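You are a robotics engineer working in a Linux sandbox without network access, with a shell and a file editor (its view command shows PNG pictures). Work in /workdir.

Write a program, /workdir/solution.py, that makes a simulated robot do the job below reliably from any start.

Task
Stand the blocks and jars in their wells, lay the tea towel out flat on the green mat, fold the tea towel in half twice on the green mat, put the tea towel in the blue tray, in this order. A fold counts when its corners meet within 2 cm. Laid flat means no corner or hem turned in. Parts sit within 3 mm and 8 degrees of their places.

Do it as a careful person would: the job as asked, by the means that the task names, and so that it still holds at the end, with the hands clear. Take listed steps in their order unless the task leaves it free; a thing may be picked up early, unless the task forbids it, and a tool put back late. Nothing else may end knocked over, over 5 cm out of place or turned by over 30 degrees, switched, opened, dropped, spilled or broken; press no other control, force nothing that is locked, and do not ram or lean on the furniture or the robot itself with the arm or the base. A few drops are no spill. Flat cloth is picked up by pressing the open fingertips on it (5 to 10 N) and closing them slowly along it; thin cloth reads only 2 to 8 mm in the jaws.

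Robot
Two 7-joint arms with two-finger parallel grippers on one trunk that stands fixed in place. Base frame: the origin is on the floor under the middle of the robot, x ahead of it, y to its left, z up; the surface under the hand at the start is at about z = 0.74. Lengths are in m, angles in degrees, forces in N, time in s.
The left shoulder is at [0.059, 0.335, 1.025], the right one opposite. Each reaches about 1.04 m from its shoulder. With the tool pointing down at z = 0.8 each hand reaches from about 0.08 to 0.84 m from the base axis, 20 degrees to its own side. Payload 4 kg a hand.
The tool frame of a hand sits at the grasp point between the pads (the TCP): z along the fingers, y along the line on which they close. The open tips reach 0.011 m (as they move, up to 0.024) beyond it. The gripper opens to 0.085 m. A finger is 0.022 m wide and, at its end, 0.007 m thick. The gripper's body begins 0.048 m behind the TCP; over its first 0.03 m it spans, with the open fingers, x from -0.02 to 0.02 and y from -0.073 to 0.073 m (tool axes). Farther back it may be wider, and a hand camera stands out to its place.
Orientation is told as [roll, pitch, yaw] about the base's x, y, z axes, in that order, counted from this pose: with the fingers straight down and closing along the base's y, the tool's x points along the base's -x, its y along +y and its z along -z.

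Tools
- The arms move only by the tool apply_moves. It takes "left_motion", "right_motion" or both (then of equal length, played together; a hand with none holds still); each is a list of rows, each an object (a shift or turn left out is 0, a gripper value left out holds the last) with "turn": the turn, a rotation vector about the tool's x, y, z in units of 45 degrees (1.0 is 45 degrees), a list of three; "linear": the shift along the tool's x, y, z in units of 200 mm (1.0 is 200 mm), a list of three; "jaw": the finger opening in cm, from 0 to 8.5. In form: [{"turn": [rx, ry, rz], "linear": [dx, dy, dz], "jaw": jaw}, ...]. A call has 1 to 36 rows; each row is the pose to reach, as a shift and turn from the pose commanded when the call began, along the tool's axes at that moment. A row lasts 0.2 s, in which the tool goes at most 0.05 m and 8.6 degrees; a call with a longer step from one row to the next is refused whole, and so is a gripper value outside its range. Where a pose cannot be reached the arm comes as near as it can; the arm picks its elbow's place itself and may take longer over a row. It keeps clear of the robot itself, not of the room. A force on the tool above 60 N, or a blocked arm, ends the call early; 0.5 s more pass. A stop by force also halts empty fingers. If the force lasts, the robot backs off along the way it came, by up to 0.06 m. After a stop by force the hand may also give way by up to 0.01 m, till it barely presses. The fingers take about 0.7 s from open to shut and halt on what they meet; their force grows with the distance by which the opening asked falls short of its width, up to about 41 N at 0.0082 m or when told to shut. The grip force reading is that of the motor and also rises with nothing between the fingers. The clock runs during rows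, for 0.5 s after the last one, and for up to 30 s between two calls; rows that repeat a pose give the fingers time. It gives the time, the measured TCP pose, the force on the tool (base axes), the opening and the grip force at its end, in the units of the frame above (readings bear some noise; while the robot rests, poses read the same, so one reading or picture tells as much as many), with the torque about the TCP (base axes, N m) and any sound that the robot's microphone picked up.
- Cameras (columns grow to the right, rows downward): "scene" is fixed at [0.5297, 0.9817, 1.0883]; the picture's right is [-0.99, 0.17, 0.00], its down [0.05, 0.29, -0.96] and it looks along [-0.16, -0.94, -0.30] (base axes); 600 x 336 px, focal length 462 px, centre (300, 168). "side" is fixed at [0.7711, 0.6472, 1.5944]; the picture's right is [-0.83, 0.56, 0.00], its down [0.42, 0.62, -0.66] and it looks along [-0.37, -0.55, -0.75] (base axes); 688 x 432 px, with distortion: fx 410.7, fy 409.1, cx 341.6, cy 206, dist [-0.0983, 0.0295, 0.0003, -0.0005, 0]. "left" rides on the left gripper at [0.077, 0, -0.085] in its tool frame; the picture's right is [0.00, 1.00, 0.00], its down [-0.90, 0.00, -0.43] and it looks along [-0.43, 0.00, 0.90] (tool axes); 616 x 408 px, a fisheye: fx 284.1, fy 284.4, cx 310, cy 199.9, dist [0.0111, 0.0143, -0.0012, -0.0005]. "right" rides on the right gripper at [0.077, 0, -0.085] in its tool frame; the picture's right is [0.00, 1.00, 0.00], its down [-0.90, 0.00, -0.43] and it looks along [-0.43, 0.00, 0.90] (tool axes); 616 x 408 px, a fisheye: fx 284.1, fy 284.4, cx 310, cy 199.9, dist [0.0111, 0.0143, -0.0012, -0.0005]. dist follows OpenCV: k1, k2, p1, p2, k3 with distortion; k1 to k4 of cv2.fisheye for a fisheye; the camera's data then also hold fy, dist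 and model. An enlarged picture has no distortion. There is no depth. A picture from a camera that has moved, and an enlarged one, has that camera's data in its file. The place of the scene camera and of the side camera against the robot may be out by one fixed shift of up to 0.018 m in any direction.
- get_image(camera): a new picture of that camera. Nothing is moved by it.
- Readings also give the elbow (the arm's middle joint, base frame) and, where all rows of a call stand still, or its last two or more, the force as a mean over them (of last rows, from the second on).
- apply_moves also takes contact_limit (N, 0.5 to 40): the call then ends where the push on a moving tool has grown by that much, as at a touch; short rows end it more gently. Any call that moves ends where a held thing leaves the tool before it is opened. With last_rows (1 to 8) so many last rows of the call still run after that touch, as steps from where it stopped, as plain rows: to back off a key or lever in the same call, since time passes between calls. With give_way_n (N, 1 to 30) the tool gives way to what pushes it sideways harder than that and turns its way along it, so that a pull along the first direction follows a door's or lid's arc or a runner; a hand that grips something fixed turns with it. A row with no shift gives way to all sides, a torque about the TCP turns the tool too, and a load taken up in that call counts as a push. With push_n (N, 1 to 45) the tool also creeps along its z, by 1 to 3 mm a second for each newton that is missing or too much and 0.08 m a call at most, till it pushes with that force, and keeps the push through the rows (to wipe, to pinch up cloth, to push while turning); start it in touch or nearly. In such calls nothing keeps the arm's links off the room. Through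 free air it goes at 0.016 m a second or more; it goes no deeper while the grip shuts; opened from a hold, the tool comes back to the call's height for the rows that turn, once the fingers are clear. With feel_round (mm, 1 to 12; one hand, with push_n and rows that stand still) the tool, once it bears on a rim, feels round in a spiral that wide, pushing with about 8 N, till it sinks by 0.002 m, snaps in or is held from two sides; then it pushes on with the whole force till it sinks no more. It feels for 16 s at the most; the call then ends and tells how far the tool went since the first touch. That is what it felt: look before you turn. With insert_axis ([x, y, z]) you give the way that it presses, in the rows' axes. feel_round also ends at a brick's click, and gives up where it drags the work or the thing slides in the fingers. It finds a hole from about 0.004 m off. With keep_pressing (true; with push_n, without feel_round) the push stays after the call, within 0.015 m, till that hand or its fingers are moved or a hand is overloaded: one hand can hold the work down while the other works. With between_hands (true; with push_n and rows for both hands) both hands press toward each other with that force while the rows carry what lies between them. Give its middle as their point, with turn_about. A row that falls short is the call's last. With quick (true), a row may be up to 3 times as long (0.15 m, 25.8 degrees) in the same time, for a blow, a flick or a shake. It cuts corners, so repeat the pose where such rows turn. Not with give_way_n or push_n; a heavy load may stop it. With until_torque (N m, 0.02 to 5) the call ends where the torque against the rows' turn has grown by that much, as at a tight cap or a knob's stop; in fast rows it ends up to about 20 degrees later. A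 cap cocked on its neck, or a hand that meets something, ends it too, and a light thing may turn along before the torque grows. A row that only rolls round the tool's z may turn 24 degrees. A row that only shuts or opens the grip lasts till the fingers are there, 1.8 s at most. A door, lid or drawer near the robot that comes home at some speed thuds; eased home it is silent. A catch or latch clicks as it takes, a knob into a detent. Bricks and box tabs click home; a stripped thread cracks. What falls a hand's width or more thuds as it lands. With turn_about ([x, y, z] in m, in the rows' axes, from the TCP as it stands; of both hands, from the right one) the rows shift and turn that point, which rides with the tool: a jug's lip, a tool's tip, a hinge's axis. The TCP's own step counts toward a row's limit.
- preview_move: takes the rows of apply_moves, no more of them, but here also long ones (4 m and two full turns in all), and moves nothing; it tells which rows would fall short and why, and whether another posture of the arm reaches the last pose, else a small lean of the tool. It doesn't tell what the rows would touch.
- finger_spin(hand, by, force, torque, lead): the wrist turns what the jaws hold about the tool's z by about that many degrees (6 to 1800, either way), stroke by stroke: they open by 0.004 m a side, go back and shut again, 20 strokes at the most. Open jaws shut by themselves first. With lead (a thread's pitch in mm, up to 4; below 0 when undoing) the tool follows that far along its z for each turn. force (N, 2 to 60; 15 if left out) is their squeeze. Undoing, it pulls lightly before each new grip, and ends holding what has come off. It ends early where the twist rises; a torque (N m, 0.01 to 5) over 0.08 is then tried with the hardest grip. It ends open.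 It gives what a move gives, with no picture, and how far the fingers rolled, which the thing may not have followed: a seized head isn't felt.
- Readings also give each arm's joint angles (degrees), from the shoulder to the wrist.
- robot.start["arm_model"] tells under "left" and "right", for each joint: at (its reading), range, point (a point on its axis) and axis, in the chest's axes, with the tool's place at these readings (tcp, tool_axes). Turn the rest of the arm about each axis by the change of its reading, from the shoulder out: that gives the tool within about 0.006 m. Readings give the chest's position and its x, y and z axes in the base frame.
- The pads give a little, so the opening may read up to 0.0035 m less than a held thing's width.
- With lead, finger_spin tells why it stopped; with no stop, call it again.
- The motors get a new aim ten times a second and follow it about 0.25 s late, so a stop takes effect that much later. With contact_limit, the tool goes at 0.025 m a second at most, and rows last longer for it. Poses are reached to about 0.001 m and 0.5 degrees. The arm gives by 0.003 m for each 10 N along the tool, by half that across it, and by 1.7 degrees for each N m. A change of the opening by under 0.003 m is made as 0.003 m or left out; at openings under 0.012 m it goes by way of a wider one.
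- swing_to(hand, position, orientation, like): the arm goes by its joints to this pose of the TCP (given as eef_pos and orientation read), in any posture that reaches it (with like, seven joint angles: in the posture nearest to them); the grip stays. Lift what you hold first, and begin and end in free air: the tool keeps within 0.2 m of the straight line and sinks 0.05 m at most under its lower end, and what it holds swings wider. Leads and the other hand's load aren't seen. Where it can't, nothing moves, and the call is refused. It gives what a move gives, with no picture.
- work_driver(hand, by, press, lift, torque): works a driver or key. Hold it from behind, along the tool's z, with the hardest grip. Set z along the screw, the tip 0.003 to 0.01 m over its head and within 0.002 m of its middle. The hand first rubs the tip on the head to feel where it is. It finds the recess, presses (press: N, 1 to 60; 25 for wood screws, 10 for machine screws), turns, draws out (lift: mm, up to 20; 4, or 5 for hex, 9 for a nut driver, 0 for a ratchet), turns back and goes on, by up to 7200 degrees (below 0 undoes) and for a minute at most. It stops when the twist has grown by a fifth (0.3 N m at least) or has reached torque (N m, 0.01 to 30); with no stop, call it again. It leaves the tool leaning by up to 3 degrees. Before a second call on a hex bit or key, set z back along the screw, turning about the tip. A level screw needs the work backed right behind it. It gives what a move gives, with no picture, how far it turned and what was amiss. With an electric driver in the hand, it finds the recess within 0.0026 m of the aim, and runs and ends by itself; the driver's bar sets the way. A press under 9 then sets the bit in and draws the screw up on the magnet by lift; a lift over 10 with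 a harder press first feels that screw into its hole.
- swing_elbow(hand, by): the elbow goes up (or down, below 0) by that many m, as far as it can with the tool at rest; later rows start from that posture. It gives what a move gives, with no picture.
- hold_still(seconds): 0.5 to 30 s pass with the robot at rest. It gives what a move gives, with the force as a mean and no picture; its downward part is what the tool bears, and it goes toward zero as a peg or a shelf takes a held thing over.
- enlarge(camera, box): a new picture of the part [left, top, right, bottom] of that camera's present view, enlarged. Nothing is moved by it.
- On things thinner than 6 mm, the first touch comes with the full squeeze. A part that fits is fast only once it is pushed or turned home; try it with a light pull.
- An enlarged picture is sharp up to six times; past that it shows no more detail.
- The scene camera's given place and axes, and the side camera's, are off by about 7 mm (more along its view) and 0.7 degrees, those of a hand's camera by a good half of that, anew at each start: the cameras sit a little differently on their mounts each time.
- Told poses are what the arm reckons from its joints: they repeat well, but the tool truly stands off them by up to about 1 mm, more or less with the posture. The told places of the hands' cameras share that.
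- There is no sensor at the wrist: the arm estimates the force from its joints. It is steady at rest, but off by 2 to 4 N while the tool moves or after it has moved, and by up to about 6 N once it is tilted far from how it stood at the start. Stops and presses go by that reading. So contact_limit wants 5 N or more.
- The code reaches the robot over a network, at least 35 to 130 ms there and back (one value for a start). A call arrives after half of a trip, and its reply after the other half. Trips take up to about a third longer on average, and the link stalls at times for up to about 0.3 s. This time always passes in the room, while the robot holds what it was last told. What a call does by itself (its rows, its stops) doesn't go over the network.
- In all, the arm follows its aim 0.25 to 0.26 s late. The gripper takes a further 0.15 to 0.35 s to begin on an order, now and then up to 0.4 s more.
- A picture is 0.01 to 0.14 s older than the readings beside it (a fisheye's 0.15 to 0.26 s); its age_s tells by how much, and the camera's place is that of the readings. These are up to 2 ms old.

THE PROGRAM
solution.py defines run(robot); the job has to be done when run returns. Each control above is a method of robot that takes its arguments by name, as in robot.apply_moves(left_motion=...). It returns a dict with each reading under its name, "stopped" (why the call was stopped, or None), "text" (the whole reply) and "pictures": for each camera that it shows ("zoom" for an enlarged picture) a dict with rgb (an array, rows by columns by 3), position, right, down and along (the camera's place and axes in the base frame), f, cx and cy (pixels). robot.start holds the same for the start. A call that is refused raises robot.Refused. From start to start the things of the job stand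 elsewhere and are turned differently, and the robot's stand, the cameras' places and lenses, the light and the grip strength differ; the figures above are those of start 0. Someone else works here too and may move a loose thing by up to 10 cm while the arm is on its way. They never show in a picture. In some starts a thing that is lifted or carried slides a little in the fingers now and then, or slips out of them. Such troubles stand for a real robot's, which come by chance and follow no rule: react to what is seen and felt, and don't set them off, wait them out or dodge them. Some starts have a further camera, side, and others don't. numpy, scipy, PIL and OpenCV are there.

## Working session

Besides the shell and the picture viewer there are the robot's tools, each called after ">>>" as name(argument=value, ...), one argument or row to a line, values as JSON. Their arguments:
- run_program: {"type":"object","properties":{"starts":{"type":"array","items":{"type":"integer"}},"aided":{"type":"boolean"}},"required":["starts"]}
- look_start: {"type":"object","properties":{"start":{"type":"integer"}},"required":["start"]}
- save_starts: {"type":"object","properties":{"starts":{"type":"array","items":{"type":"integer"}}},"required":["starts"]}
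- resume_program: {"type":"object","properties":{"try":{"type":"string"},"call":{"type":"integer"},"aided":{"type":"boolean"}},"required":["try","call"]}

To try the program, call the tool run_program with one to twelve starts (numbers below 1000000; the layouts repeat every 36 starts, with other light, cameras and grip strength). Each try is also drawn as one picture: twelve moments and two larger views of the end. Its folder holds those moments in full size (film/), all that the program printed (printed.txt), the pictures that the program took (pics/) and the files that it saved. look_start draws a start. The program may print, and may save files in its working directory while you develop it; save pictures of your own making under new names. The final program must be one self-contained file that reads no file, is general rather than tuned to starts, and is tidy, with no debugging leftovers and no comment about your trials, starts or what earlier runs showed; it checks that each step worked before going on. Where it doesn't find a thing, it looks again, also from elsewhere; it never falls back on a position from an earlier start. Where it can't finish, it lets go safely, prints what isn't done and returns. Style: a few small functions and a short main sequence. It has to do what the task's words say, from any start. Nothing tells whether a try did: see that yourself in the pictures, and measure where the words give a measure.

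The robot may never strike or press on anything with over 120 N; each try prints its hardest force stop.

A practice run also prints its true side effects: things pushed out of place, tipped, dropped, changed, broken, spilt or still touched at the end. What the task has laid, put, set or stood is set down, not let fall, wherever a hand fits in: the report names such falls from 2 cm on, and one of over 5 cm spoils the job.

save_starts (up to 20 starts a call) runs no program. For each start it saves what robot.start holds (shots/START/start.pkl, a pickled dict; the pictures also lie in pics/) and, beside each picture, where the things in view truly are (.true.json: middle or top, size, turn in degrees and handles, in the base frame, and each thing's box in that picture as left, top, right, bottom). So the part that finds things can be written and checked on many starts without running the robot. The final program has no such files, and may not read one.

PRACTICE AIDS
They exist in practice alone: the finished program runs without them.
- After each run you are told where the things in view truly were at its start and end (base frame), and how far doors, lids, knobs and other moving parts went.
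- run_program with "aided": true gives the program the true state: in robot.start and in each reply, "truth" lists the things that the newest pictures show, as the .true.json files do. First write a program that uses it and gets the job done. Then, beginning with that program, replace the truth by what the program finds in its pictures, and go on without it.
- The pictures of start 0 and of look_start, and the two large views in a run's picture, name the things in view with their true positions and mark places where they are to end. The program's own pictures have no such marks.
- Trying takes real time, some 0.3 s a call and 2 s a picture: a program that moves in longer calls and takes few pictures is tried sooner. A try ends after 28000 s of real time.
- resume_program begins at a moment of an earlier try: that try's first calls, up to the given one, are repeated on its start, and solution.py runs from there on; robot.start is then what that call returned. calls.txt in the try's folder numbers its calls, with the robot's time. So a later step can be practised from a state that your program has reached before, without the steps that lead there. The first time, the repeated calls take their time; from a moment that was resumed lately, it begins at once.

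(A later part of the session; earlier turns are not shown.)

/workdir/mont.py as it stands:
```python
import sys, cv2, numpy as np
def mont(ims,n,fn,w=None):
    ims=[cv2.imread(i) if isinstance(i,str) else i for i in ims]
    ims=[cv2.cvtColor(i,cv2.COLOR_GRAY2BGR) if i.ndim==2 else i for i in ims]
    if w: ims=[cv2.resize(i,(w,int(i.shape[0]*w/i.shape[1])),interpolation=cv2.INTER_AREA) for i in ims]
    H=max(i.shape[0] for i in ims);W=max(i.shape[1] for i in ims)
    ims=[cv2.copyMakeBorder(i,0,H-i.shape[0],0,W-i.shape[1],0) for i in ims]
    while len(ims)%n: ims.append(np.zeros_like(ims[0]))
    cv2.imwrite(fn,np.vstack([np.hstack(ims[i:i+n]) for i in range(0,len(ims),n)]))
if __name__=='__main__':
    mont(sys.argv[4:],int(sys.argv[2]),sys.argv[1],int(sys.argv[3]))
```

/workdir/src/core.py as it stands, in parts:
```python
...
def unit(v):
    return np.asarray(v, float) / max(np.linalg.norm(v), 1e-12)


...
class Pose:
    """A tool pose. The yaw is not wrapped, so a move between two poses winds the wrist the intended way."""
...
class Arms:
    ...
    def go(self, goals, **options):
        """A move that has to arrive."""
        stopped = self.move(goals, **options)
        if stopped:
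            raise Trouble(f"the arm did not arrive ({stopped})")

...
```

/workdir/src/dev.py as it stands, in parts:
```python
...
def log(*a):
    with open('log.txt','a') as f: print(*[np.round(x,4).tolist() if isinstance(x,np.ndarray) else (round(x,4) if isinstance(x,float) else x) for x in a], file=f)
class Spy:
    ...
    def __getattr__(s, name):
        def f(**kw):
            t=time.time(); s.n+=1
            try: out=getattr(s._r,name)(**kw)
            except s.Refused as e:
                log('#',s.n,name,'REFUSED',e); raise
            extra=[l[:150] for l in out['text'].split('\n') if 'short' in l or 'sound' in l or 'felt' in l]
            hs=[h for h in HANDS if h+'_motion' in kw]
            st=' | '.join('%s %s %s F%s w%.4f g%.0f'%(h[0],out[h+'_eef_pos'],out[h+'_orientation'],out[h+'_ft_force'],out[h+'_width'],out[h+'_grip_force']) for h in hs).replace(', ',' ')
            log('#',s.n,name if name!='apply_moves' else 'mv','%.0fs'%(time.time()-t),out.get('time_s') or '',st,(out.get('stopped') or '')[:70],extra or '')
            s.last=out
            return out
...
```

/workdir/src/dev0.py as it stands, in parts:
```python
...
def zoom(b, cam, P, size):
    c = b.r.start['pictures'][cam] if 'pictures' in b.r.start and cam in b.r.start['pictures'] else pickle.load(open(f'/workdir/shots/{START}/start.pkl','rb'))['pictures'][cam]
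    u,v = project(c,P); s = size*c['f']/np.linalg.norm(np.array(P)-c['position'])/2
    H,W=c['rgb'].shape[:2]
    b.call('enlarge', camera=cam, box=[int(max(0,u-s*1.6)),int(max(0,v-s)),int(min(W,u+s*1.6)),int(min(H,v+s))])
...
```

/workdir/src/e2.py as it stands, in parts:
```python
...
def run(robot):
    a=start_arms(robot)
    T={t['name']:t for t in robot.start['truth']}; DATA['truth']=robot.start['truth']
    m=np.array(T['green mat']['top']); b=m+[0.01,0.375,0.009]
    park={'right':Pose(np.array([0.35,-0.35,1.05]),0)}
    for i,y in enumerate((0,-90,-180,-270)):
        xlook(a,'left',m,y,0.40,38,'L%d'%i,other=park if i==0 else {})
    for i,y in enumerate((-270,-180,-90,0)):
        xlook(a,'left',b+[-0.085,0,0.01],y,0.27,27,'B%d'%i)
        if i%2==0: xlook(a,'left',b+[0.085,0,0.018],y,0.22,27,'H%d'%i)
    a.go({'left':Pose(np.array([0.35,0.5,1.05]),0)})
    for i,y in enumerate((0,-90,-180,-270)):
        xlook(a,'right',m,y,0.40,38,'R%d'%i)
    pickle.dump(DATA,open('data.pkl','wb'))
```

View /workdir/v/m.png

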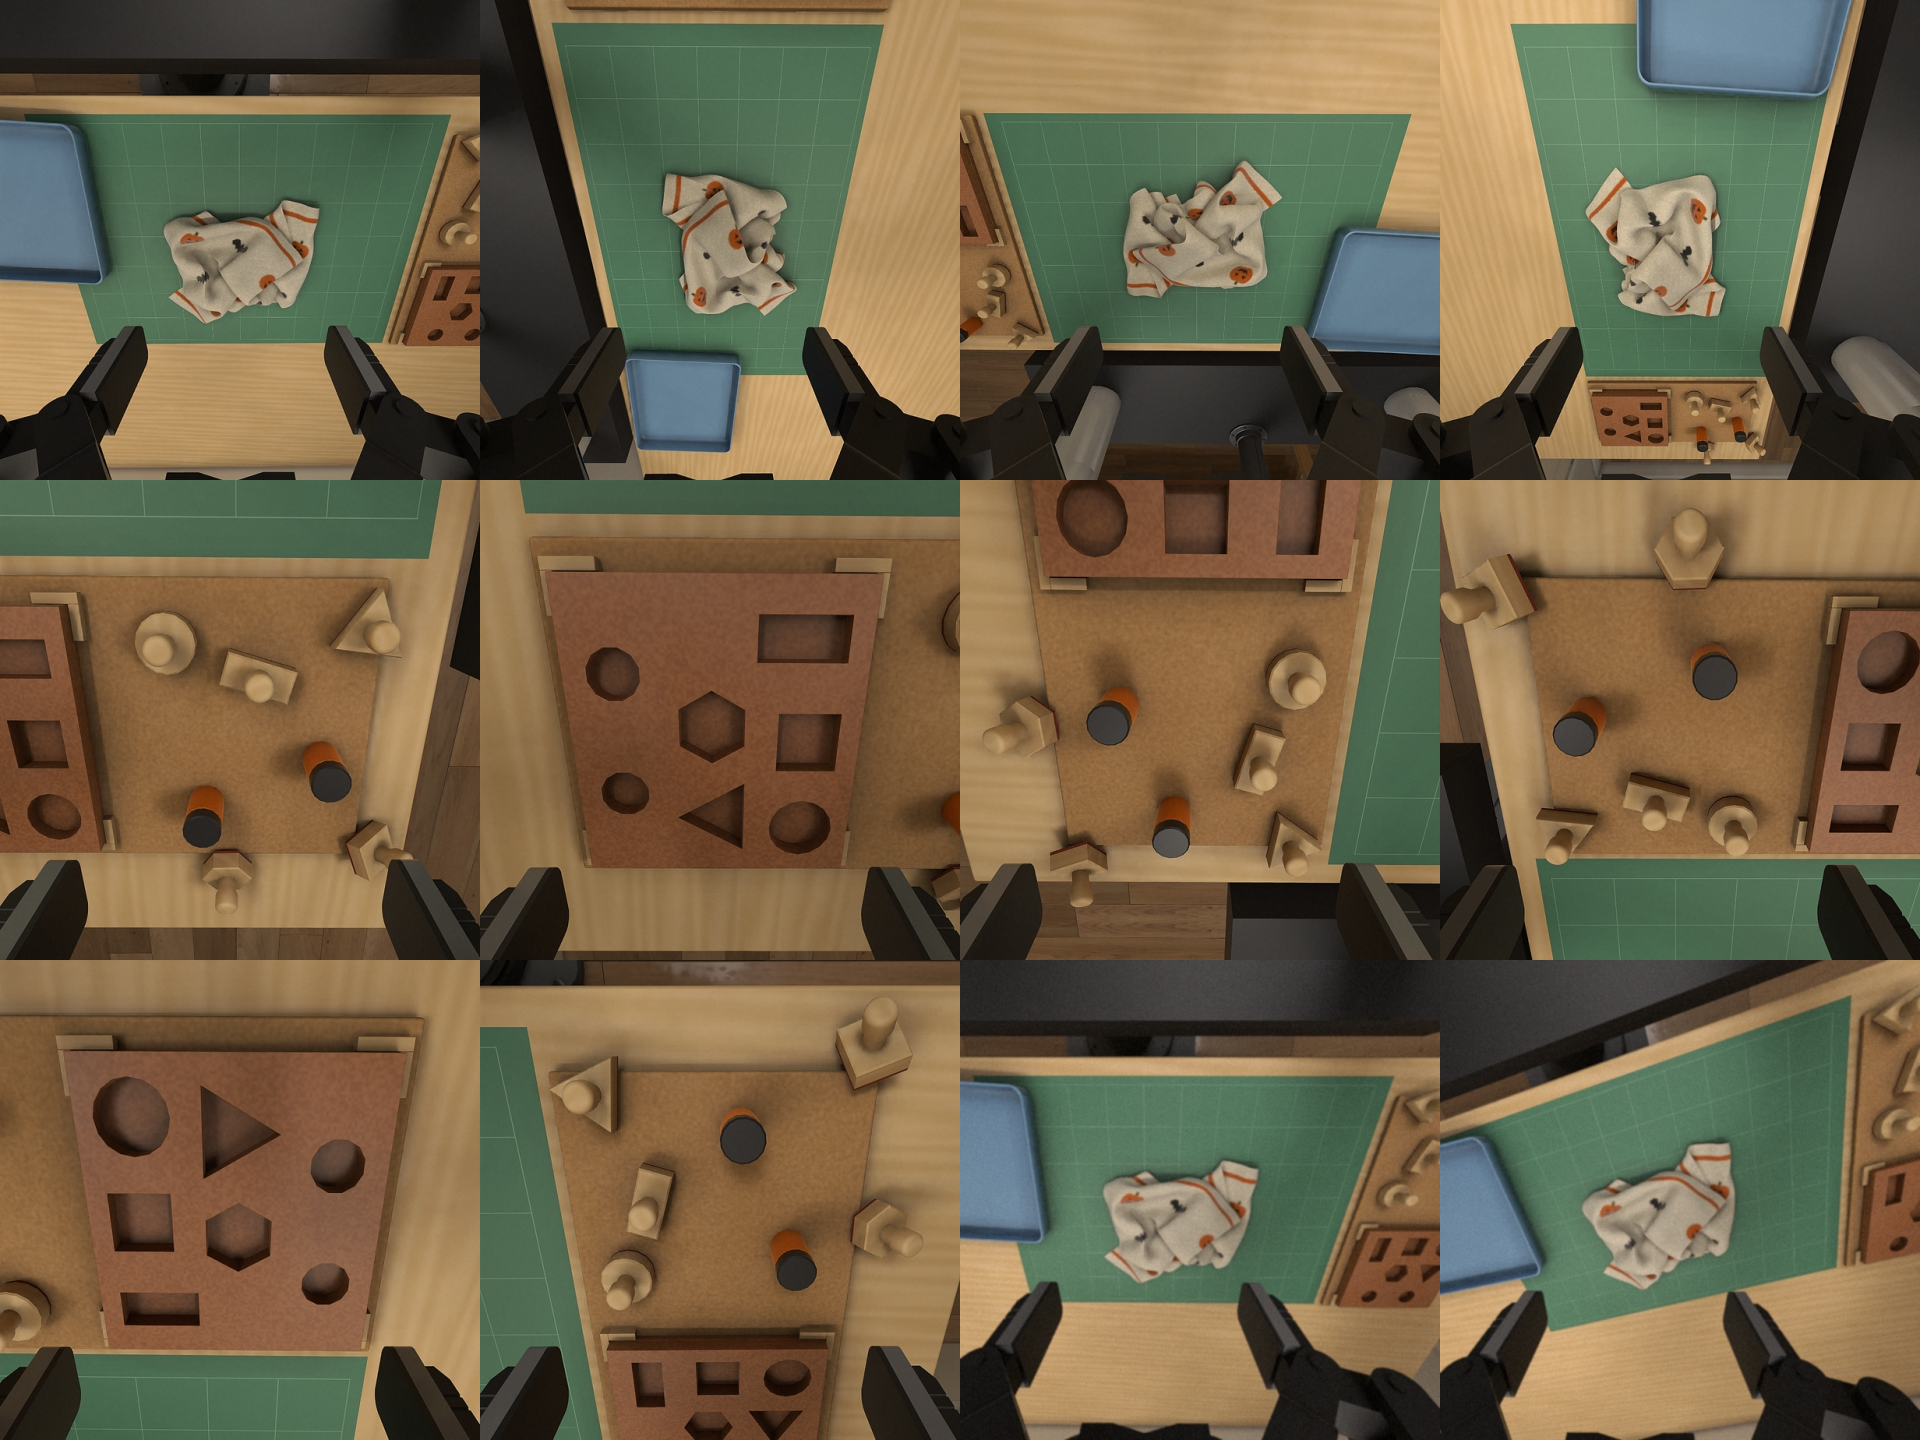

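```bash
cd /workdir; grep -h "short" runs/013_start*/log.txt | cut -c1-330; python3 - <<'E'
import cv2
from mont import mont
a=cv2.imread('runs/013_start1/pics/013_zoom.png'); b=cv2.imread('runs/013_start1/pics/020_zoom.png'); c=cv2.imread('runs/013_start1/pics/018_zoom.png')
cr=[a[150:290,150:290],a[200:340,260:400],b[20:160,250:390],b[70:210,0:140],c[250:390,10:150],c[400:540,80:220],a[380:520,190:330],b[400:540,100:240]]
mont([cv2.resize(x,None,fx=3,fy=3,interpolation=cv2.INTER_CUBIC) for x in cr],4,'v/m.png')
E
```

```text
# 22 mv 4s 36.1 r [0.3441 0.0829 1.0325] [-0.1 0.0 0.0] F[2.1 0.6 -0.1] w0.0853 g0  ['right hand out of reach, approached as far as the arm can: row 11 (row 11: the arm would meet the other arm; short by 0.037 m and 0.0 degrees)']
R0 fell short [148, 0, 524, 360] 318.9 [0.0769, 0.001, -0.0859] [0.0, -0.1]
# 24 mv 7s 41.8 r [0.3547 0.1002 1.0318] [0.0 0.1 -16.3] F[0.8 -0.1 -0.7] w0.0853 g0  ['right hand out of reach, approached as far as the arm can: row 3 (row 3: the arm would meet the other arm; short by 0.01 m and 8.0 degrees)']
R1 fell short [145, 0, 521, 348] 320.0 [0.0769, 0.001, -0.0857] [-0.096, 0.0281]
# 26 mv 7s 44.9 r [0.3803 0.1048 1.0315] [-0.1 0.1 -54.6] F[-0.3 0.6 0.3] w0.0853 g0  ['right hand out of reach, approached as far as the arm can: row 6 (row 6: the arm would meet the other arm; short by 0.007 m and 11.0 degrees)']
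R2 fell short [142, 0, 519, 320] 319.6 [0.0777, 0.0006, -0.0857] [-0.1394, 0.0236]
```

View /workdir/v/m.png

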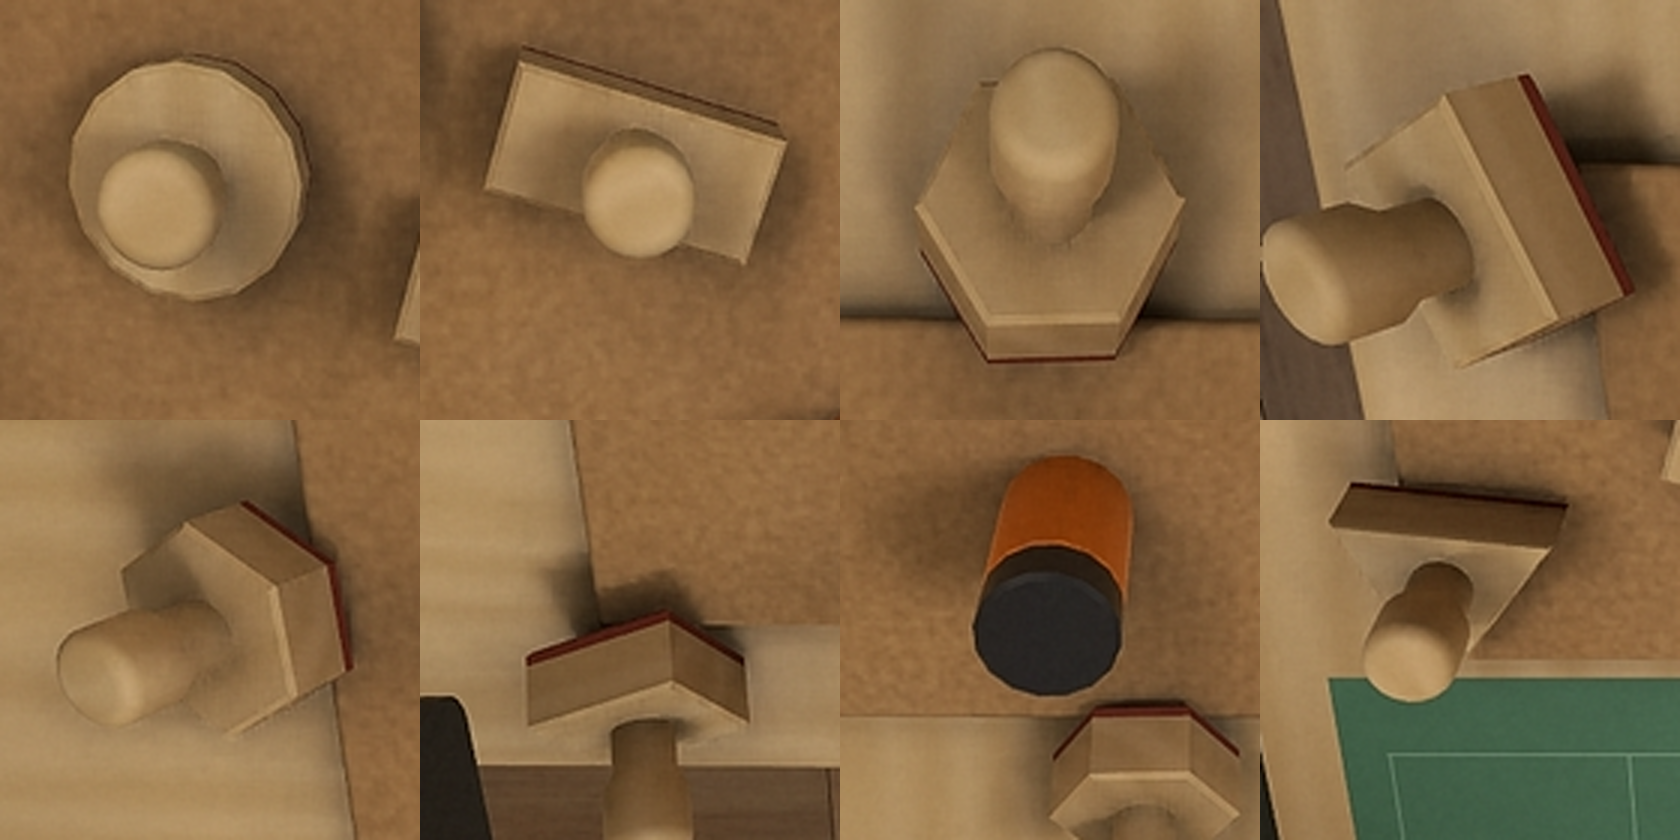

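```bash
cd /workdir; python3 - <<'E'
s=open('src/dev.py').read()
s=s.replace("""'%s %s %s F%s w%.4f g%.0f'%(h[0],out[h+'_eef_pos'],out[h+'_orientation'],out[h+'_ft_force'],out[h+'_width'],out[h+'_grip_force'])""","""'%s %s %s F%s w%.4f g%.0f e%s'%(h[0],out[h+'_eef_pos'],out[h+'_orientation'],out[h+'_ft_force'],out[h+'_width'],out[h+'_grip_force'],np.round(out[h+'_elbow'],2).tolist())""")
open('src/dev.py','w').write(s)
s=open('src/e2.py').read()
s=s.replace("a.go({'left':Pose(np.array([0.35,0.5,1.05]),0)})","a.go({'left':Pose(np.array([0.35,0.62,1.05]),0)}); log(a.reading['left_joint angles'],a.reading['right_joint angles'])")
s=s.replace("    pickle.dump","    log(a.reading['left_joint angles'],a.reading['right_joint angles'])\n    pickle.dump")
s=s.replace("y,0.27,27,'B%d'%i)","y,0.28,32,'B%d'%i)")
open('src/e2.py','w').write(s)
E
cat src/core.py src/dev.py src/e2.py > solution.py
```

```text
(no output)
```

>>> run_program(
  starts=[2,6,10,12,16,21,26,29],
  aided=true,
)

```text
start 2: the program ran to its end; ended at 45 s after 29 calls; force stops 0; side effects: none; picture: runs/014_start2/film.png
truly, at the start (base frame, m): round printing block middle [0.525, 0.304, 0.769], turned 104.0 degrees; square printing block middle [0.399, 0.502, 0.766], turned -121.0 degrees; oblong printing block middle [0.523, 0.395, 0.769], turned -82.0 degrees; three-sided printing block middle [0.452, 0.338, 0.769], turned 39.0 degrees; six-sided printing block middle [0.492, 0.505, 0.765], turned -72.0 degrees; ink jar middle [0.546, 0.44, 0.77], turned -177.0 degrees; ink jar middle [0.415, 0.395, 0.77], turned -90.0 degrees; tea towel middle [0.536, 0.034, 0.762], its own corners [[0.577, -0.088, 0.741], [0.58, 0.077, 0.741], [0.445, 0.108, 0.741], [0.5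, -0.067, 0.741]], 23% lying open; green mat top [0.553, 0.02, 0.74], turned -90.0 degrees; linen tray top [0.486, -0.36, 0.744], turned -94.0 degrees; printing set board middle [0.563, 0.395, 0.748], turned -90.0 degrees; printing block holder middle [0.648, 0.395, 0.758], turned -90.0 degrees; blue tray middle [0.486, -0.36, 0.755], turned -94.0 degrees
truly, at the end (base frame, m): round printing block middle [0.525, 0.304, 0.769], turned 104.0 degrees; square printing block middle [0.399, 0.502, 0.766], turned -121.0 degrees; oblong printing block middle [0.523, 0.395, 0.769], turned -82.0 degrees; three-sided printing block middle [0.452, 0.338, 0.769], turned 39.0 degrees; six-sided printing block middle [0.492, 0.505, 0.765], turned -72.0 degrees; ink jar middle [0.546, 0.44, 0.77], turned -177.0 degrees; ink jar middle [0.415, 0.395, 0.77], turned -90.0 degrees; tea towel middle [0.536, 0.034, 0.762], its own corners [[0.577, -0.088, 0.741], [0.58, 0.077, 0.741], [0.445, 0.108, 0.741], [0.5, -0.067, 0.741]], 23% lying open; green mat top [0.553, 0.02, 0.74], turned -90.0 degrees; linen tray top [0.486, -0.36, 0.744], turned -94.0 degrees; blue tray middle [0.486, -0.36, 0.755], turned -94.0 degrees; printing set board middle [0.563, 0.395, 0.748], turned -90.0 degrees

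start 6: the program ran to its end; ended at 43 s after 29 calls; force stops 0; side effects: none; picture: runs/014_start6/film.png
truly, at the start (base frame, m): round printing block middle [0.468, 0.435, 0.769], turned -90.0 degrees; square printing block middle [0.341, 0.483, 0.769], turned 20.0 degrees; oblong printing block middle [0.473, 0.495, 0.769], turned -82.0 degrees; three-sided printing block middle [0.434, 0.366, 0.749], turned -140.0 degrees; six-sided printing block middle [0.485, 0.551, 0.769], turned -111.0 degrees; ink jar middle [0.418, 0.495, 0.77], turned -90.0 degrees; ink jar middle [0.391, 0.446, 0.77], turned -95.0 degrees; tea towel middle [0.496, 0.223, 0.758], its own corners [[0.542, 0.087, 0.741], [0.544, 0.256, 0.741], [0.411, 0.294, 0.741], [0.456, 0.174, 0.743]], 24% lying open; green mat top [0.503, 0.12, 0.74], turned -90.0 degrees; linen tray top [0.436, -0.342, 0.744], turned -90.0 degrees; printing set board middle [0.513, 0.495, 0.748], turned -90.0 degrees; printing block holder middle [0.598, 0.495, 0.758], turned -90.0 degrees
truly, at the end (base frame, m): round printing block middle [0.468, 0.435, 0.769], turned -90.0 degrees; square printing block middle [0.341, 0.483, 0.769], turned 20.0 degrees; oblong printing block middle [0.473, 0.495, 0.769], turned -82.0 degrees; three-sided printing block middle [0.434, 0.366, 0.749], turned -140.0 degrees; six-sided printing block middle [0.485, 0.551, 0.769], turned -111.0 degrees; ink jar middle [0.418, 0.495, 0.77], turned -90.0 degrees; ink jar middle [0.391, 0.446, 0.77], turned -95.0 degrees; tea towel middle [0.496, 0.223, 0.758], its own corners [[0.542, 0.087, 0.741], [0.544, 0.256, 0.741], [0.411, 0.294, 0.741], [0.456, 0.174, 0.743]], 24% lying open; green mat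 top [0.503, 0.12, 0.74], turned -90.0 degrees; linen tray top [0.436, -0.342, 0.744], turned -90.0 degrees; printing set board middle [0.513, 0.495, 0.748], turned -90.0 degrees; printing block holder middle [0.598, 0.495, 0.758], turned -90.0 degrees

start 10: the program ran to its end; ended at 42 s after 29 calls; force stops 0; side effects: none; picture: runs/014_start10/film.png
truly, at the start (base frame, m): round printing block middle [0.496, 0.375, 0.769], turned -91.0 degrees; square printing block middle [0.391, 0.532, 0.769], turned -111.0 degrees; oblong printing block middle [0.523, 0.445, 0.769], turned -82.0 degrees; three-sided printing block middle [0.44, 0.389, 0.769], turned 54.0 degrees; six-sided printing block middle [0.482, 0.554, 0.765], turned -87.0 degrees; ink jar middle [0.545, 0.507, 0.77], turned 98.0 degrees; ink jar middle [0.395, 0.442, 0.77], turned -15.0 degrees; tea towel middle [0.529, 0.127, 0.761], its own corners [[0.584, -0.001, 0.741], [0.591, 0.135, 0.742], [0.438, 0.196, 0.741], [0.463, 0.069, 0.741]], 25% lying open; green mat top [0.553, 0.07, 0.74], turned -90.0 degrees; linen tray top [0.491, -0.356, 0.744], turned -94.0 degrees; printing set board middle [0.563, 0.445, 0.748], turned -90.0 degrees; printing block holder middle [0.648, 0.445, 0.758], turned -90.0 degrees
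truly, at the end (base frame, m): round printing block middle [0.496, 0.375, 0.769], turned -91.0 degrees; square printing block middle [0.391, 0.532, 0.769], turned -111.0 degrees; oblong printing block middle [0.523, 0.445, 0.769], turned -82.0 degrees; three-sided printing block middle [0.44, 0.389, 0.769], turned 54.0 degrees; six-sided printing block middle [0.482, 0.554, 0.765], turned -87.0 degrees; ink jar middle [0.545, 0.507, 0.77], turned 98.0 degrees; ink jar middle [0.395, 0.442, 0.77], turned -15.0 degrees; tea towel middle [0.529, 0.127, 0.761], its own corners [[0.584, -0.001, 0.741], [0.591, 0.135, 0.742], [0.438, 0.196, 0.741], [0.463, 0.069, 0.741]], 25% lying open; green mat top [0.553, 0.07, 0.74], turned -90.0 degrees; linen tray top [0.491, -0.356, 0.744], turned -94.0 degrees; printing set board middle [0.563, 0.445, 0.748], turned -90.0 degrees

start 12: the program ran to its end; ended at 45 s after 29 calls; force stops 0; side effects: none; picture: runs/014_start12/film.png
truly, at the start (base frame, m): round printing block middle [0.418, 0.435, 0.769], turned -90.0 degrees; square printing block middle [0.274, 0.587, 0.764], turned 61.0 degrees; oblong printing block middle [0.437, 0.497, 0.769], turned -61.0 degrees; three-sided printing block middle [0.324, 0.418, 0.769], turned 106.0 degrees; six-sided printing block middle [0.405, 0.603, 0.765], turned 132.0 degrees; ink jar middle [0.368, 0.495, 0.77], turned -90.0 degrees; ink jar middle [0.315, 0.495, 0.77], turned -90.0 degrees; tea towel middle [0.504, 0.149, 0.762], its own corners [[0.54, 0.007, 0.741], [0.554, 0.171, 0.741], [0.4, 0.222, 0.741], [0.529, 0.178, 0.821]], 21% lying open; green mat top [0.453, 0.12, 0.74], turned -90.0 degrees; linen tray top [0.382, -0.324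, 0.744], turned -91.0 degrees; printing set board middle [0.463, 0.495, 0.748], turned -90.0 degrees; printing block holder middle [0.548, 0.495, 0.758], turned -90.0 degrees; blue tray middle [0.382, -0.324, 0.755], turned -91.0 degrees
truly, at the end (base frame, m): round printing block middle [0.418, 0.435, 0.769], turned -90.0 degrees; square printing block middle [0.274, 0.587, 0.764], turned 61.0 degrees; oblong printing block middle [0.437, 0.497, 0.769], turned -61.0 degrees; three-sided printing block middle [0.324, 0.418, 0.769], turned 106.0 degrees; six-sided printing block middle [0.405, 0.603, 0.765], turned 132.0 degrees; ink jar middle [0.368, 0.495, 0.77], turned -90.0 degrees; ink jar middle [0.315, 0.495, 0.77], turned -90.0 degrees; tea towel middle [0.504, 0.149, 0.762], its own corners [[0.54, 0.007, 0.741], [0.554, 0.171, 0.741], [0.4, 0.222, 0.741], [0.529, 0.178, 0.821]], 21% lying open; green mat top [0.453, 0.12, 0.74], turned -90.0 degrees; linen tray top [0.382, -0.324, 0.744], turned -91.0 degrees; printing set board middle [0.463, 0.495, 0.748], turned -90.0 degrees; printing block holder middle [0.548, 0.495, 0.758], turned -90.0 degrees

start 16: the program crashed; ended at 33 s after 21 calls; force stops 0; side effects: none; picture: runs/014_start16/film.png
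truly, at the start (base frame, m): round printing block middle [0.475, 0.491, 0.769], turned -81.0 degrees; square printing block middle [0.403, 0.628, 0.769], turned -108.0 degrees; oblong printing block middle [0.348, 0.457, 0.769], turned -177.0 degrees; three-sided printing block middle [0.422, 0.412, 0.757], turned 19.0 degrees; six-sided printing block middle [0.463, 0.654, 0.764], turned 179.0 degrees; ink jar middle [0.418, 0.545, 0.77], turned -90.0 degrees; ink jar middle [0.374, 0.554, 0.77], turned -52.0 degrees; tea towel middle [0.507, 0.167, 0.76], its own corners [[0.562, 0.039, 0.741], [0.575, 0.169, 0.742], [0.415, 0.23, 0.741], [0.438, 0.101, 0.743]], 27% lying open; green mat top [0.503, 0.17, 0.74], turned -90.0 degrees; linen tray top [0.437, -0.28, 0.744], turned -94.0 degrees; blue tray middle [0.437, -0.28, 0.755], turned -94.0 degrees; printing set board middle [0.513, 0.545, 0.748], turned -90.0 degrees; printing block holder middle [0.598, 0.545, 0.758], turned -90.0 degrees
truly, at the end (base frame, m): round printing block middle [0.475, 0.491, 0.769], turned -81.0 degrees; square printing block middle [0.403, 0.628, 0.769], turned -108.0 degrees; oblong printing block middle [0.348, 0.457, 0.769], turned -177.0 degrees; three-sided printing block middle [0.422, 0.412, 0.757], turned 19.0 degrees; six-sided printing block middle [0.463, 0.654, 0.764], turned 179.0 degrees; ink jar middle [0.418, 0.545, 0.77], turned -90.0 degrees; ink jar middle [0.374, 0.554, 0.77], turned -52.0 degrees; tea towel middle [0.507, 0.167, 0.76], its own corners [[0.562, 0.039, 0.741], [0.575, 0.169, 0.742], [0.415, 0.23, 0.741], [0.438, 0.101, 0.743]], 27% lying open; green mat top [0.503, 0.17, 0.74], turned -90.0 degrees; linen tray top [0.437, -0.28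, 0.744], turned -94.0 degrees; blue tray middle [0.437, -0.28, 0.755], turned -94.0 degrees; printing set board middle [0.513, 0.545, 0.748], turned -90.0 degrees; printing block holder middle [0.598, 0.545, 0.758], turned -90.0 degrees
Traceback (most recent call last):
  File "solution.py", line 248, in run
    a.go({'left':Pose(np.array([0.35,0.62,1.05]),0)}); log(a.reading['left_joint angles'],a.reading['right_joint angles'])
    ~~~~^^^^^^^^^^^^^^^^^^^^^^^^^^^^^^^^^^^^^^^^^^^^^
  File "solution.py", line 190, in go
    raise Trouble(f"the arm did not arrive ({stopped})")
<run_path>.Trouble: the arm did not arrive (fell short)

start 21: the program ran to its end; ended at 45 s after 29 calls; force stops 0; side effects: none; picture: runs/014_start21/film.png
truly, at the start (base frame, m): round printing block middle [0.568, 0.485, 0.769], turned -90.0 degrees; square printing block middle [0.512, 0.585, 0.769], turned 87.0 degrees; oblong printing block middle [0.573, 0.545, 0.769], turned -82.0 degrees; three-sided printing block middle [0.461, 0.44, 0.767], turned -54.0 degrees; six-sided printing block middle [0.575, 0.593, 0.769], turned 27.0 degrees; ink jar middle [0.495, 0.661, 0.752], turned -2.0 degrees; ink jar middle [0.45, 0.551, 0.77], turned 56.0 degrees; tea towel middle [0.679, 0.187, 0.76], its own corners [[0.734, 0.057, 0.741], [0.743, 0.19, 0.742], [0.584, 0.252, 0.741], [0.664, 0.104, 0.785]], 23% lying open; green mat top [0.603, 0.17, 0.74], turned -90.0 degrees; linen tray top [0.533, -0.201, 0.744], turned -90.0 degrees; printing set board middle [0.613, 0.545, 0.748], turned -90.0 degrees; printing block holder middle [0.698, 0.545, 0.758], turned -90.0 degrees; blue tray middle [0.533, -0.201, 0.755], turned -90.0 degrees
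truly, at the end (base frame, m): round printing block middle [0.568, 0.485, 0.769], turned -90.0 degrees; square printing block middle [0.512, 0.585, 0.769], turned 87.0 degrees; oblong printing block middle [0.573, 0.545, 0.769], turned -82.0 degrees; three-sided printing block middle [0.461, 0.44, 0.767], turned -54.0 degrees; six-sided printing block middle [0.575, 0.593, 0.769], turned 27.0 degrees; ink jar middle [0.495, 0.661, 0.752], turned -2.0 degrees; ink jar middle [0.45, 0.551, 0.77], turned 56.0 degrees; tea towel middle [0.679, 0.187, 0.76], its own corners [[0.734, 0.057, 0.741], [0.743, 0.19, 0.742], [0.584, 0.252, 0.741], [0.664, 0.104, 0.785]], 23% lying open; green mat top [0.603, 0.17, 0.74], turned -90.0 degrees; linen tray top [0.533, -0.201, 0.744], turned -90.0 degrees; printing set board middle [0.613, 0.545, 0.748], turned -90.0 degrees; blue tray middle [0.533, -0.201, 0.755], turned -90.0 degrees

start 26: the program ran to its end; ended at 44 s after 29 calls; force stops 0; side effects: none; picture: runs/014_start26/film.png
truly, at the start (base frame, m): round printing block middle [0.524, 0.454, 0.769], turned -62.0 degrees; square printing block middle [0.396, 0.605, 0.769], turned -177.0 degrees; oblong printing block middle [0.382, 0.453, 0.767], turned -59.0 degrees; three-sided printing block middle [0.457, 0.456, 0.769], turned -119.0 degrees; six-sided printing block middle [0.513, 0.607, 0.769], turned -78.0 degrees; ink jar middle [0.468, 0.545, 0.77], turned -90.0 degrees; ink jar middle [0.352, 0.519, 0.752], turned 86.0 degrees; tea towel middle [0.62, 0.198, 0.761], its own corners [[0.67, 0.061, 0.741], [0.679, 0.222, 0.741], [0.539, 0.269, 0.741], [0.627, 0.149, 0.796]], 23% lying open; green mat top [0.553, 0.17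, 0.74], turned -90.0 degrees; linen tray top [0.484, -0.229, 0.744], turned -86.0 degrees; printing set board middle [0.563, 0.545, 0.748], turned -90.0 degrees; printing block holder middle [0.648, 0.545, 0.758], turned -90.0 degrees; blue tray middle [0.484, -0.229, 0.755], turned -86.0 degrees
truly, at the end (base frame, m): round printing block middle [0.524, 0.454, 0.769], turned -62.0 degrees; square printing block middle [0.396, 0.605, 0.769], turned -177.0 degrees; oblong printing block middle [0.382, 0.453, 0.767], turned -59.0 degrees; three-sided printing block middle [0.457, 0.456, 0.769], turned -119.0 degrees; six-sided printing block middle [0.513, 0.607, 0.769], turned -78.0 degrees; ink jar middle [0.468, 0.545, 0.77], turned -90.0 degrees; ink jar middle [0.352, 0.519, 0.752], turned 86.0 degrees; tea towel middle [0.62, 0.198, 0.761], its own corners [[0.67, 0.061, 0.741], [0.679, 0.222, 0.741], [0.539, 0.269, 0.741], [0.627, 0.149, 0.796]], 23% lying open; green mat top [0.553, 0.17, 0.74], turned -90.0 degrees; linen tray top [0.484, -0.229, 0.744], turned -86.0 degrees; printing set board middle [0.563, 0.545, 0.748], turned -90.0 degrees; printing block holder middle [0.648, 0.545, 0.758], turned -90.0 degrees; blue tray middle [0.484, -0.229, 0.755], turned -86.0 degrees

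start 29: the program ran to its end; ended at 43 s after 29 calls; force stops 0; side effects: none; picture: runs/014_start29/film.png
truly, at the start (base frame, m): round printing block middle [0.518, 0.435, 0.769], turned -90.0 degrees; square printing block middle [0.376, 0.544, 0.765], turned -20.0 degrees; oblong printing block middle [0.513, 0.543, 0.769], turned 30.0 degrees; three-sided printing block middle [0.425, 0.404, 0.769], turned -152.0 degrees; six-sided printing block middle [0.459, 0.547, 0.769], turned 63.0 degrees; ink jar middle [0.43, 0.626, 0.752], turned -1.0 degrees; ink jar middle [0.415, 0.495, 0.77], turned -90.0 degrees; tea towel middle [0.61, 0.122, 0.761], its own corners [[0.632, -0.011, 0.741], [0.678, 0.135, 0.741], [0.537, 0.196, 0.741], [0.602, 0.039, 0.784]], 25% lying open; green mat top [0.553, 0.12, 0.74], turned -90.0 degrees; linen tray top [0.479, -0.332, 0.744], turned -90.0 degrees; printing set board middle [0.563, 0.495, 0.748], turned -90.0 degrees; printing block holder middle [0.648, 0.495, 0.758], turned -90.0 degrees
truly, at the end (base frame, m): round printing block middle [0.518, 0.435, 0.769], turned -90.0 degrees; square printing block middle [0.376, 0.544, 0.765], turned -20.0 degrees; oblong printing block middle [0.513, 0.543, 0.769], turned 30.0 degrees; three-sided printing block middle [0.425, 0.404, 0.769], turned -152.0 degrees; six-sided printing block middle [0.459, 0.547, 0.769], turned 63.0 degrees; ink jar middle [0.43, 0.626, 0.752], turned -1.0 degrees; ink jar middle [0.415, 0.495, 0.77], turned -90.0 degrees; tea towel middle [0.61, 0.122, 0.761], its own corners [[0.632, -0.011, 0.741], [0.678, 0.135, 0.741], [0.537, 0.196, 0.741], [0.602, 0.039, 0.784]], 25% lying open; green mat top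 [0.553, 0.12, 0.74], turned -90.0 degrees; linen tray top [0.479, -0.332, 0.744], turned -90.0 degrees; printing set board middle [0.563, 0.495, 0.748], turned -90.0 degrees; printing block holder middle [0.648, 0.495, 0.758], turned -90.0 degrees
```

```bash
cd /workdir; grep -h "short" runs/014_start*/log.txt | cut -c1-330; grep " mv " runs/014_start21/log.txt | sed 's/F\[[^]]*\]//g' | cut -c1-150; grep "^\[" runs/014_start21/log.txt
```

```text
# 21 mv 2s 32.8 l [0.3592 0.6104 1.0355] [0.1 -0.1 -0.5] F[-1.1 -0.7 -0.4] w0.0853 g0 e[0.32 0.3 1.35]  ['left hand out of reach, approached as far as the arm can: row 4 (row 4: joint 1 at its end (1 is at the shoulder); short by 0.02 m and 0.0 degrees)']
# 1 mv 7s 4.1 l [0.5428 0.169 1.0314] [0.1 -0.1 0.0]  w0.0853 g0 e[0.23 0.15 1.37] | r [0.3499 -0.3503 1.0502] [0.1 0.0 0.0]  w0.0853 g0 e[0.05 -0.38 
# 3 mv 4s 7.2 l [0.6034 0.2306 1.0302] [-0.1 -0.1 -90.0]  w0.0853 g0 e[0.29 0.22 1.36]  
# 5 mv 4s 10.1 l [0.6624 0.1696 1.0314] [0.0 0.1 179.9]  w0.0853 g0 e[0.36 0.24 1.31]  
# 7 mv 4s 13.0 l [0.6036 0.1109 1.0314] [0.0 0.0 89.7]  w0.0853 g0 e[0.32 0.24 1.35]  
# 9 mv 4s 16.5 l [0.5258 0.5241 0.937] [0.0 0.1 90.3]  w0.0853 g0 e[0.26 0.42 1.38]  
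# 11 mv 3s 18.9 l [0.6966 0.5479 0.8888] [0.0 0.0 90.3]  w0.0853 g0 e[0.4 0.45 1.24]  
# 13 mv 4s 22.0 l [0.5467 0.5453 0.9371] [0.0 0.1 179.6]  w0.0853 g0 e[0.3 0.39 1.36]  
# 15 mv 3s 25.1 l [0.5282 0.5639 0.9371] [-0.3 -0.1 -89.9]  w0.0853 g0 e[0.33 0.35 1.35]  
# 17 mv 2s 26.6 l [0.6977 0.5448 0.8881] [-0.2 0.2 -89.9]  w0.0853 g0 e[0.43 0.39 1.22]  
# 19 mv 3s 29.7 l [0.5093 0.5432 0.9372] [0.0 -0.4 -0.1]  w0.0853 g0 e[0.34 0.29 1.33]  
# 21 mv 3s 32.1 l [0.3511 0.62 1.0492] [0.2 0.0 0.2]  w0.0853 g0 e[0.25 0.33 1.4]  
# 22 mv 5s 35.4 r [0.5434 0.1699 1.0295] [6.9 -6.8 -0.4]  w0.0853 g0 e[0.26 -0.05 1.27]  
# 24 mv 3s 38.8 r [0.6029 0.2298 1.0317] [17.3 17.2 -87.4]  w0.0853 g0 e[0.26 -0.04 1.25]  
# 26 mv 4s 41.9 r [0.6625 0.17 1.0309] [-15.8 18.1 177.4]  w0.0853 g0 e[0.3 -0.05 1.23]  
# 28 mv 4s 45.0 r [0.6039 0.1096 1.0303] [-8.1 -6.3 90.3]  w0.0853 g0 e[0.29 -0.05 1.24]  
[4.3, 25.4, 73.9, 90.7, -24.5, 82.4, -108.8] [67.8, -8.0, 65.1, 108.9, 7.6, 74.7, 175.1]
[4.3, 25.4, 73.9, 90.7, -24.5, 82.3, -108.8] [52.0, 57.8, 66.7, 28.7, -57.2, 97.8, -115.1]
```

```bash
cd /workdir; python3 - <<'E'
import pickle,numpy as np
d=pickle.load(open('shots/16/start.pkl','rb'))
for h in ('left','right'):
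    m=d['arm_model'][h]; print(h,{k:v for k,v in m.items() if k!='joints'})
    for j in m.get('joints',[]): print(j)
E
grep " mv " runs/014_start16/log.txt | sed 's/F\[[^]]*\]//g' | cut -c1-100; tail -3 runs/014_start16/calls.txt | cut -c1-300
```

```text
left {'at': [-45.44, -4.54, -18.16, 103.2, -1.35, 81.19, -152.22], 'range': [[-175.0, 175.0], [-126.0, 126.0], [-175.0, 175.0], [2.0, 145.0], [-175.0, 175.0], [-117.0, 117.0], [-175.0, 175.0]], 'point': [[0.06, 0.33, -0.1284], [0.0562, 0.3338, 0.0], [0.04, 0.3264, 0.2097], [0.0312, 0.3089, 0.4193], [0.2167, 0.3985, 0.3869], [0.3096, 0.4467, 0.3706], [0.3094, 0.4467, 0.2031]], 'axis': [[0.0, 0.0, -1.0], [-0.7126, 0.7016, 0.0], [-0.0555, -0.0564, 0.9969], [-0.4591, 0.8881, 0.0247], [0.8759, 0.4571, -0.1544], [-0.4624, 0.8867, 0.0014], [-0.0018, 0.0006, -1.0]], 'slides': [False, False, False, False, False, False, False], 'tcp': [0.3091, 0.4468, 0.0611], 'tool_axes': [[-1.0, 0.0041, 0.0018], [0.0041, 1.0, 0.0006], [-0.0018, 0.0006, -1.0]]}
right {'at': [47.52, 24.28, -0.26, 84.35, 0.19, 71.35, 132.18], 'range': [[-175.0, 175.0], [-126.0, 126.0], [-175.0, 175.0], [2.0, 145.0], [-175.0, 175.0], [-117.0, 117.0], [-175.0, 175.0]], 'point': [[0.06, -0.33, -0.1284], [0.064, -0.3336, 0.0], [0.1271, -0.2742, 0.1918], [0.1808, -0.2061, 0.3836], [0.3088, -0.0555, 0.317], [0.3761, 0.019, 0.2832], [0.3762, 0.019, 0.1157]], 'axis': [[0.0, 0.0, 1.0], [-0.7375, 0.6754, 0.0], [-0.2777, -0.3032, -0.9116], [-0.7402, 0.6724, 0.0019], [-0.6367, -0.7018, 0.3194], [-0.741, 0.6716, -0.0013], [-0.0012, 0.0006, 1.0]], 'slides': [False, False, False, False, False, False, False], 'tcp': [0.3763, 0.0189, -0.0263], 'tool_axes': [[-1.0, 0.0001, -0.0012], [0.0001, 1.0, -0.0006], [0.0012, -0.0006, -1.0]]}
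# 1 mv 9s 6.8 l [0.4426 0.1702 1.0298] [0.0 0.1 -0.2]  w0.0853 g0 e[0.16 0.03 1.3] | r [0.3502 -0.34
# 3 mv 4s 9.6 l [0.5028 0.23 1.0318] [0.2 -0.2 -90.1]  w0.0853 g0 e[0.21 0.13 1.36]  
# 5 mv 4s 12.5 l [0.5636 0.1703 1.0306] [-0.4 -0.2 -179.8]  w0.0853 g0 e[0.25 0.16 1.36]  
# 7 mv 4s 15.5 l [0.5027 0.1096 1.0309] [-0.3 0.3 90.0]  w0.0853 g0 e[0.2 0.18 1.39]  
# 9 mv 4s 18.2 l [0.4273 0.5272 0.9384] [0.0 0.1 89.9]  w0.0853 g0 e[0.27 0.29 1.39]  
# 11 mv 2s 19.7 l [0.5985 0.5471 0.8881] [0.5 -0.3 90.1]  w0.0853 g0 e[0.43 0.29 1.23]  
# 13 mv 3s 22.5 l [0.4462 0.5442 0.9366] [-0.2 0.6 180.0]  w0.0853 g0 e[0.4 0.23 1.25]  
# 15 mv 3s 25.4 l [0.4282 0.5648 0.9371] [-0.5 -0.2 -89.8]  w0.0853 g0 e[0.43 0.25 1.21]  
# 17 mv 2s 27.6 l [0.597 0.5426 0.8897] [0.2 -0.1 -90.0]  w0.0853 g0 e[0.45 0.27 1.16]  
# 19 mv 4s 31.2 l [0.4093 0.5448 0.936] [0.1 0.1 0.1]  w0.0853 g0 e[0.42 0.23 1.21]  
# 21 mv 2s 32.8 l [0.3592 0.6104 1.0355] [0.1 -0.1 -0.5]  w0.0853 g0 e[0.32 0.3 1.35]  ['left hand o
19 31.2 s apply_moves
20 31.2 s enlarge
21 32.8 s apply_moves
```

```bash
cd /workdir; cat > src/off.py <<'E'
# offline helpers
import pickle,glob,json,sys,time,cv2,numpy as np
from mont import mont
np.set_printoptions(precision=4,suppress=True,linewidth=200)
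def load(run):
    D=pickle.load(open(run+'/data.pkl','rb')); files=sorted(glob.glob(run+'/pics/*zoom.png'))
    tags=[k for k in D if not k.startswith('truth')]
    for k,f in zip(tags,files): D[k]['rgb']=cv2.imread(f)[...,::-1].copy()
    return D
def pic(f):
    d=json.load(open(f[:-4]+'.json')); d={k:np.array(v) if isinstance(v,list) else v for k,v in d.items()}; d['rgb']=cv2.imread(f)[...,::-1].copy(); return d
RUNS=sorted(r[:-9] for r in glob.glob('runs/01[34]_*/data.pkl'))
def bgr(x): return np.clip(x,0,255).astype(np.uint8)[...,::-1].copy()
E
cat > /tmp/t.py <<'E'
exec(open('src/core.py').read()); exec(open('src/off.py').read())
def proj(p,X):
    l=(np.array(X)-p['position'])@np.column_stack([p['right'],p['down'],p['along']]); return l[...,:2]/l[...,2:]*p['f']+[p['cx'],p['cy']]
def col(p,X,r=3):
    u,v=proj(p,X).round().astype(int)
    if not(r<u<610 and r<v<610): return np.zeros(3,int)
    return np.median(p['rgb'][v-r:v+r+1,u-r:u+r+1].reshape(-1,3),0).astype(int)
ims=[]
for r in RUNS:
    D=load(r); T={t['name']:t for t in D['truth']}; m=np.array(T['green mat']['top']); c0=np.array(T['tea towel']['own_corners'][0]); tc=np.array(T['tea towel']['centre'])
    tr=np.array(T['linen tray']['top'])
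    for k in ('L2','L3','R2'):
        p=D[k]; print(r[9:],k,'mat',col(p,m+[.13,-.19,0]),'wood',col(p,m+[.22,-.1,0]),'towel',col(p,c0+0.012*unit(tc-c0),1),'tray',col(p,tr+[0,.08,0]),'hold',col(p,m+[.15,.31,.027]))
    ims+= [bgr(D['L2']['rgb'])[80:500]]
mont(ims,4,'v/m.png',450)
E
python3 /tmp/t.py
```

```text
start0 L2 mat [ 72 107  91] wood [161 135 102] towel [159 152 141] tray [ 84 113 145] hold [0 0 0]
start0 L3 mat [ 77 112  95] wood [154 130 100] towel [69 98 84] tray [0 0 0] hold [111  70  47]
start0 R2 mat [ 82 124 108] wood [199 173 142] towel [186 178 166] tray [ 95 128 168] hold [0 0 0]
start1 L2 mat [ 87 122  92] wood [197 160 109] towel [198 182 152] tray [102 130 149] hold [0 0 0]
start1 L3 mat [105 141 108] wood [209 170 117] towel [ 99 121  93] tray [114 143 163] hold [143  87  51]
start1 R2 mat [ 89 122  96] wood [183 149 106] towel [184 168 142] tray [ 99 124 147] hold [0 0 0]
start4 L2 mat [ 85 130 106] wood [197 174 135] towel [ 79 117  95] tray [ 99 135 167] hold [0 0 0]
start4 L3 mat [104 151 126] wood [208 181 132] towel [168 100  58] tray [112 151 186] hold [133  88  57]
start4 R2 mat [ 78 115  93] wood [186 160 124] towel [167 154 133] tray [ 86 114 142] hold [0 0 0]
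start5 L2 mat [119 162 129] wood [255 217 163] towel [222 139  90] tray [138 170 199] hold [0 0 0]
start5 L3 mat [126 165 133] wood [249 201 149] towel [248 223 193] tray [0 0 0] hold [173 105  64]
start5 R2 mat [ 99 139 111] wood [226 193 144] towel [218 204 178] tray [113 144 169] hold [0 0 0]
start10 L2 mat [ 94 138 113] wood [211 178 136] towel [179 173 147] tray [111 145 177] hold [0 0 0]
start10 L3 mat [109 154 128] wood [220 186 143] towel [215 201 180] tray [0 0 0] hold [152  96  61]
start10 R2 mat [ 94 142 118] wood [219 194 154] towel [209 204 188] tray [105 143 178] hold [128  83  55]
start12 L2 mat [113 163 129] wood [233 205 153] towel [125 143 109] tray [126 166 194] hold [0 0 0]
start12 L3 mat [125 172 141] wood [234 204 148] towel [223 180 140] tray [0 0 0] hold [157 104  64]
start12 R2 mat [121 169 132] wood [253 219 157] towel [244 235 201] tray [136 173 198] hold [0 0 0]
start2 L2 mat [100 149 118] wood [223 192 146] towel [205 185 159] tray [116 155 186] hold [0 0 0]
start2 L3 mat [100 144 116] wood [198 167 121] towel [198 191 169] tray [0 0 0] hold [140  90  56]
start2 R2 mat [ 92 136 106] wood [212 179 133] towel [167 174 149] tray [106 140 166] hold [0 0 0]
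start21 L2 mat [ 79 115  84] wood [174 146  95] towel [172 164 136] tray [ 96 127 144] hold [0 0 0]
start21 L3 mat [ 81 114  85] wood [167 141  95] towel [ 73 102  77] tray [0 0 0] hold [112  70  39]
start21 R2 mat [ 96 133  96] wood [220 180 123] towel [205 190 156] tray [111 139 155] hold [128  77  44]
start26 L2 mat [ 79 109  80] wood [179 142  97] towel [171 153 126] tray [ 94 118 134] hold [0 0 0]
start26 L3 mat [ 92 121  91] wood [183 144  97] towel [184 164 136] tray [0 0 0] hold [125  73  42]
start26 R2 mat [ 89 121  92] wood [198 157 107] towel [197 178 149] tray [ 99 124 142] hold [117  70  40]
start29 L2 mat [ 88 131 106] wood [193 162 119] towel [195 186 165] tray [104 138 166] hold [0 0 0]
start29 L3 mat [ 97 137 112] wood [188 158 114] towel [196 186 166] tray [0 0 0] hold [132  84  53]
start29 R2 mat [ 99 133 104] wood [226 180 133] towel [183 162 133] tray [108 132 155] hold [133  78  47]
start6 L2 mat [ 97 136 106] wood [222 182 136] towel [202 174 145] tray [113 143 167] hold [0 0 0]
start6 L3 mat [117 157 125] wood [228 184 130] towel [226 206 175] tray [0 0 0] hold [158  96  58]
start6 R2 mat [ 94 137 108] wood [214 178 128] towel [210 198 172] tray [103 135 159] hold [132  82  50]
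```

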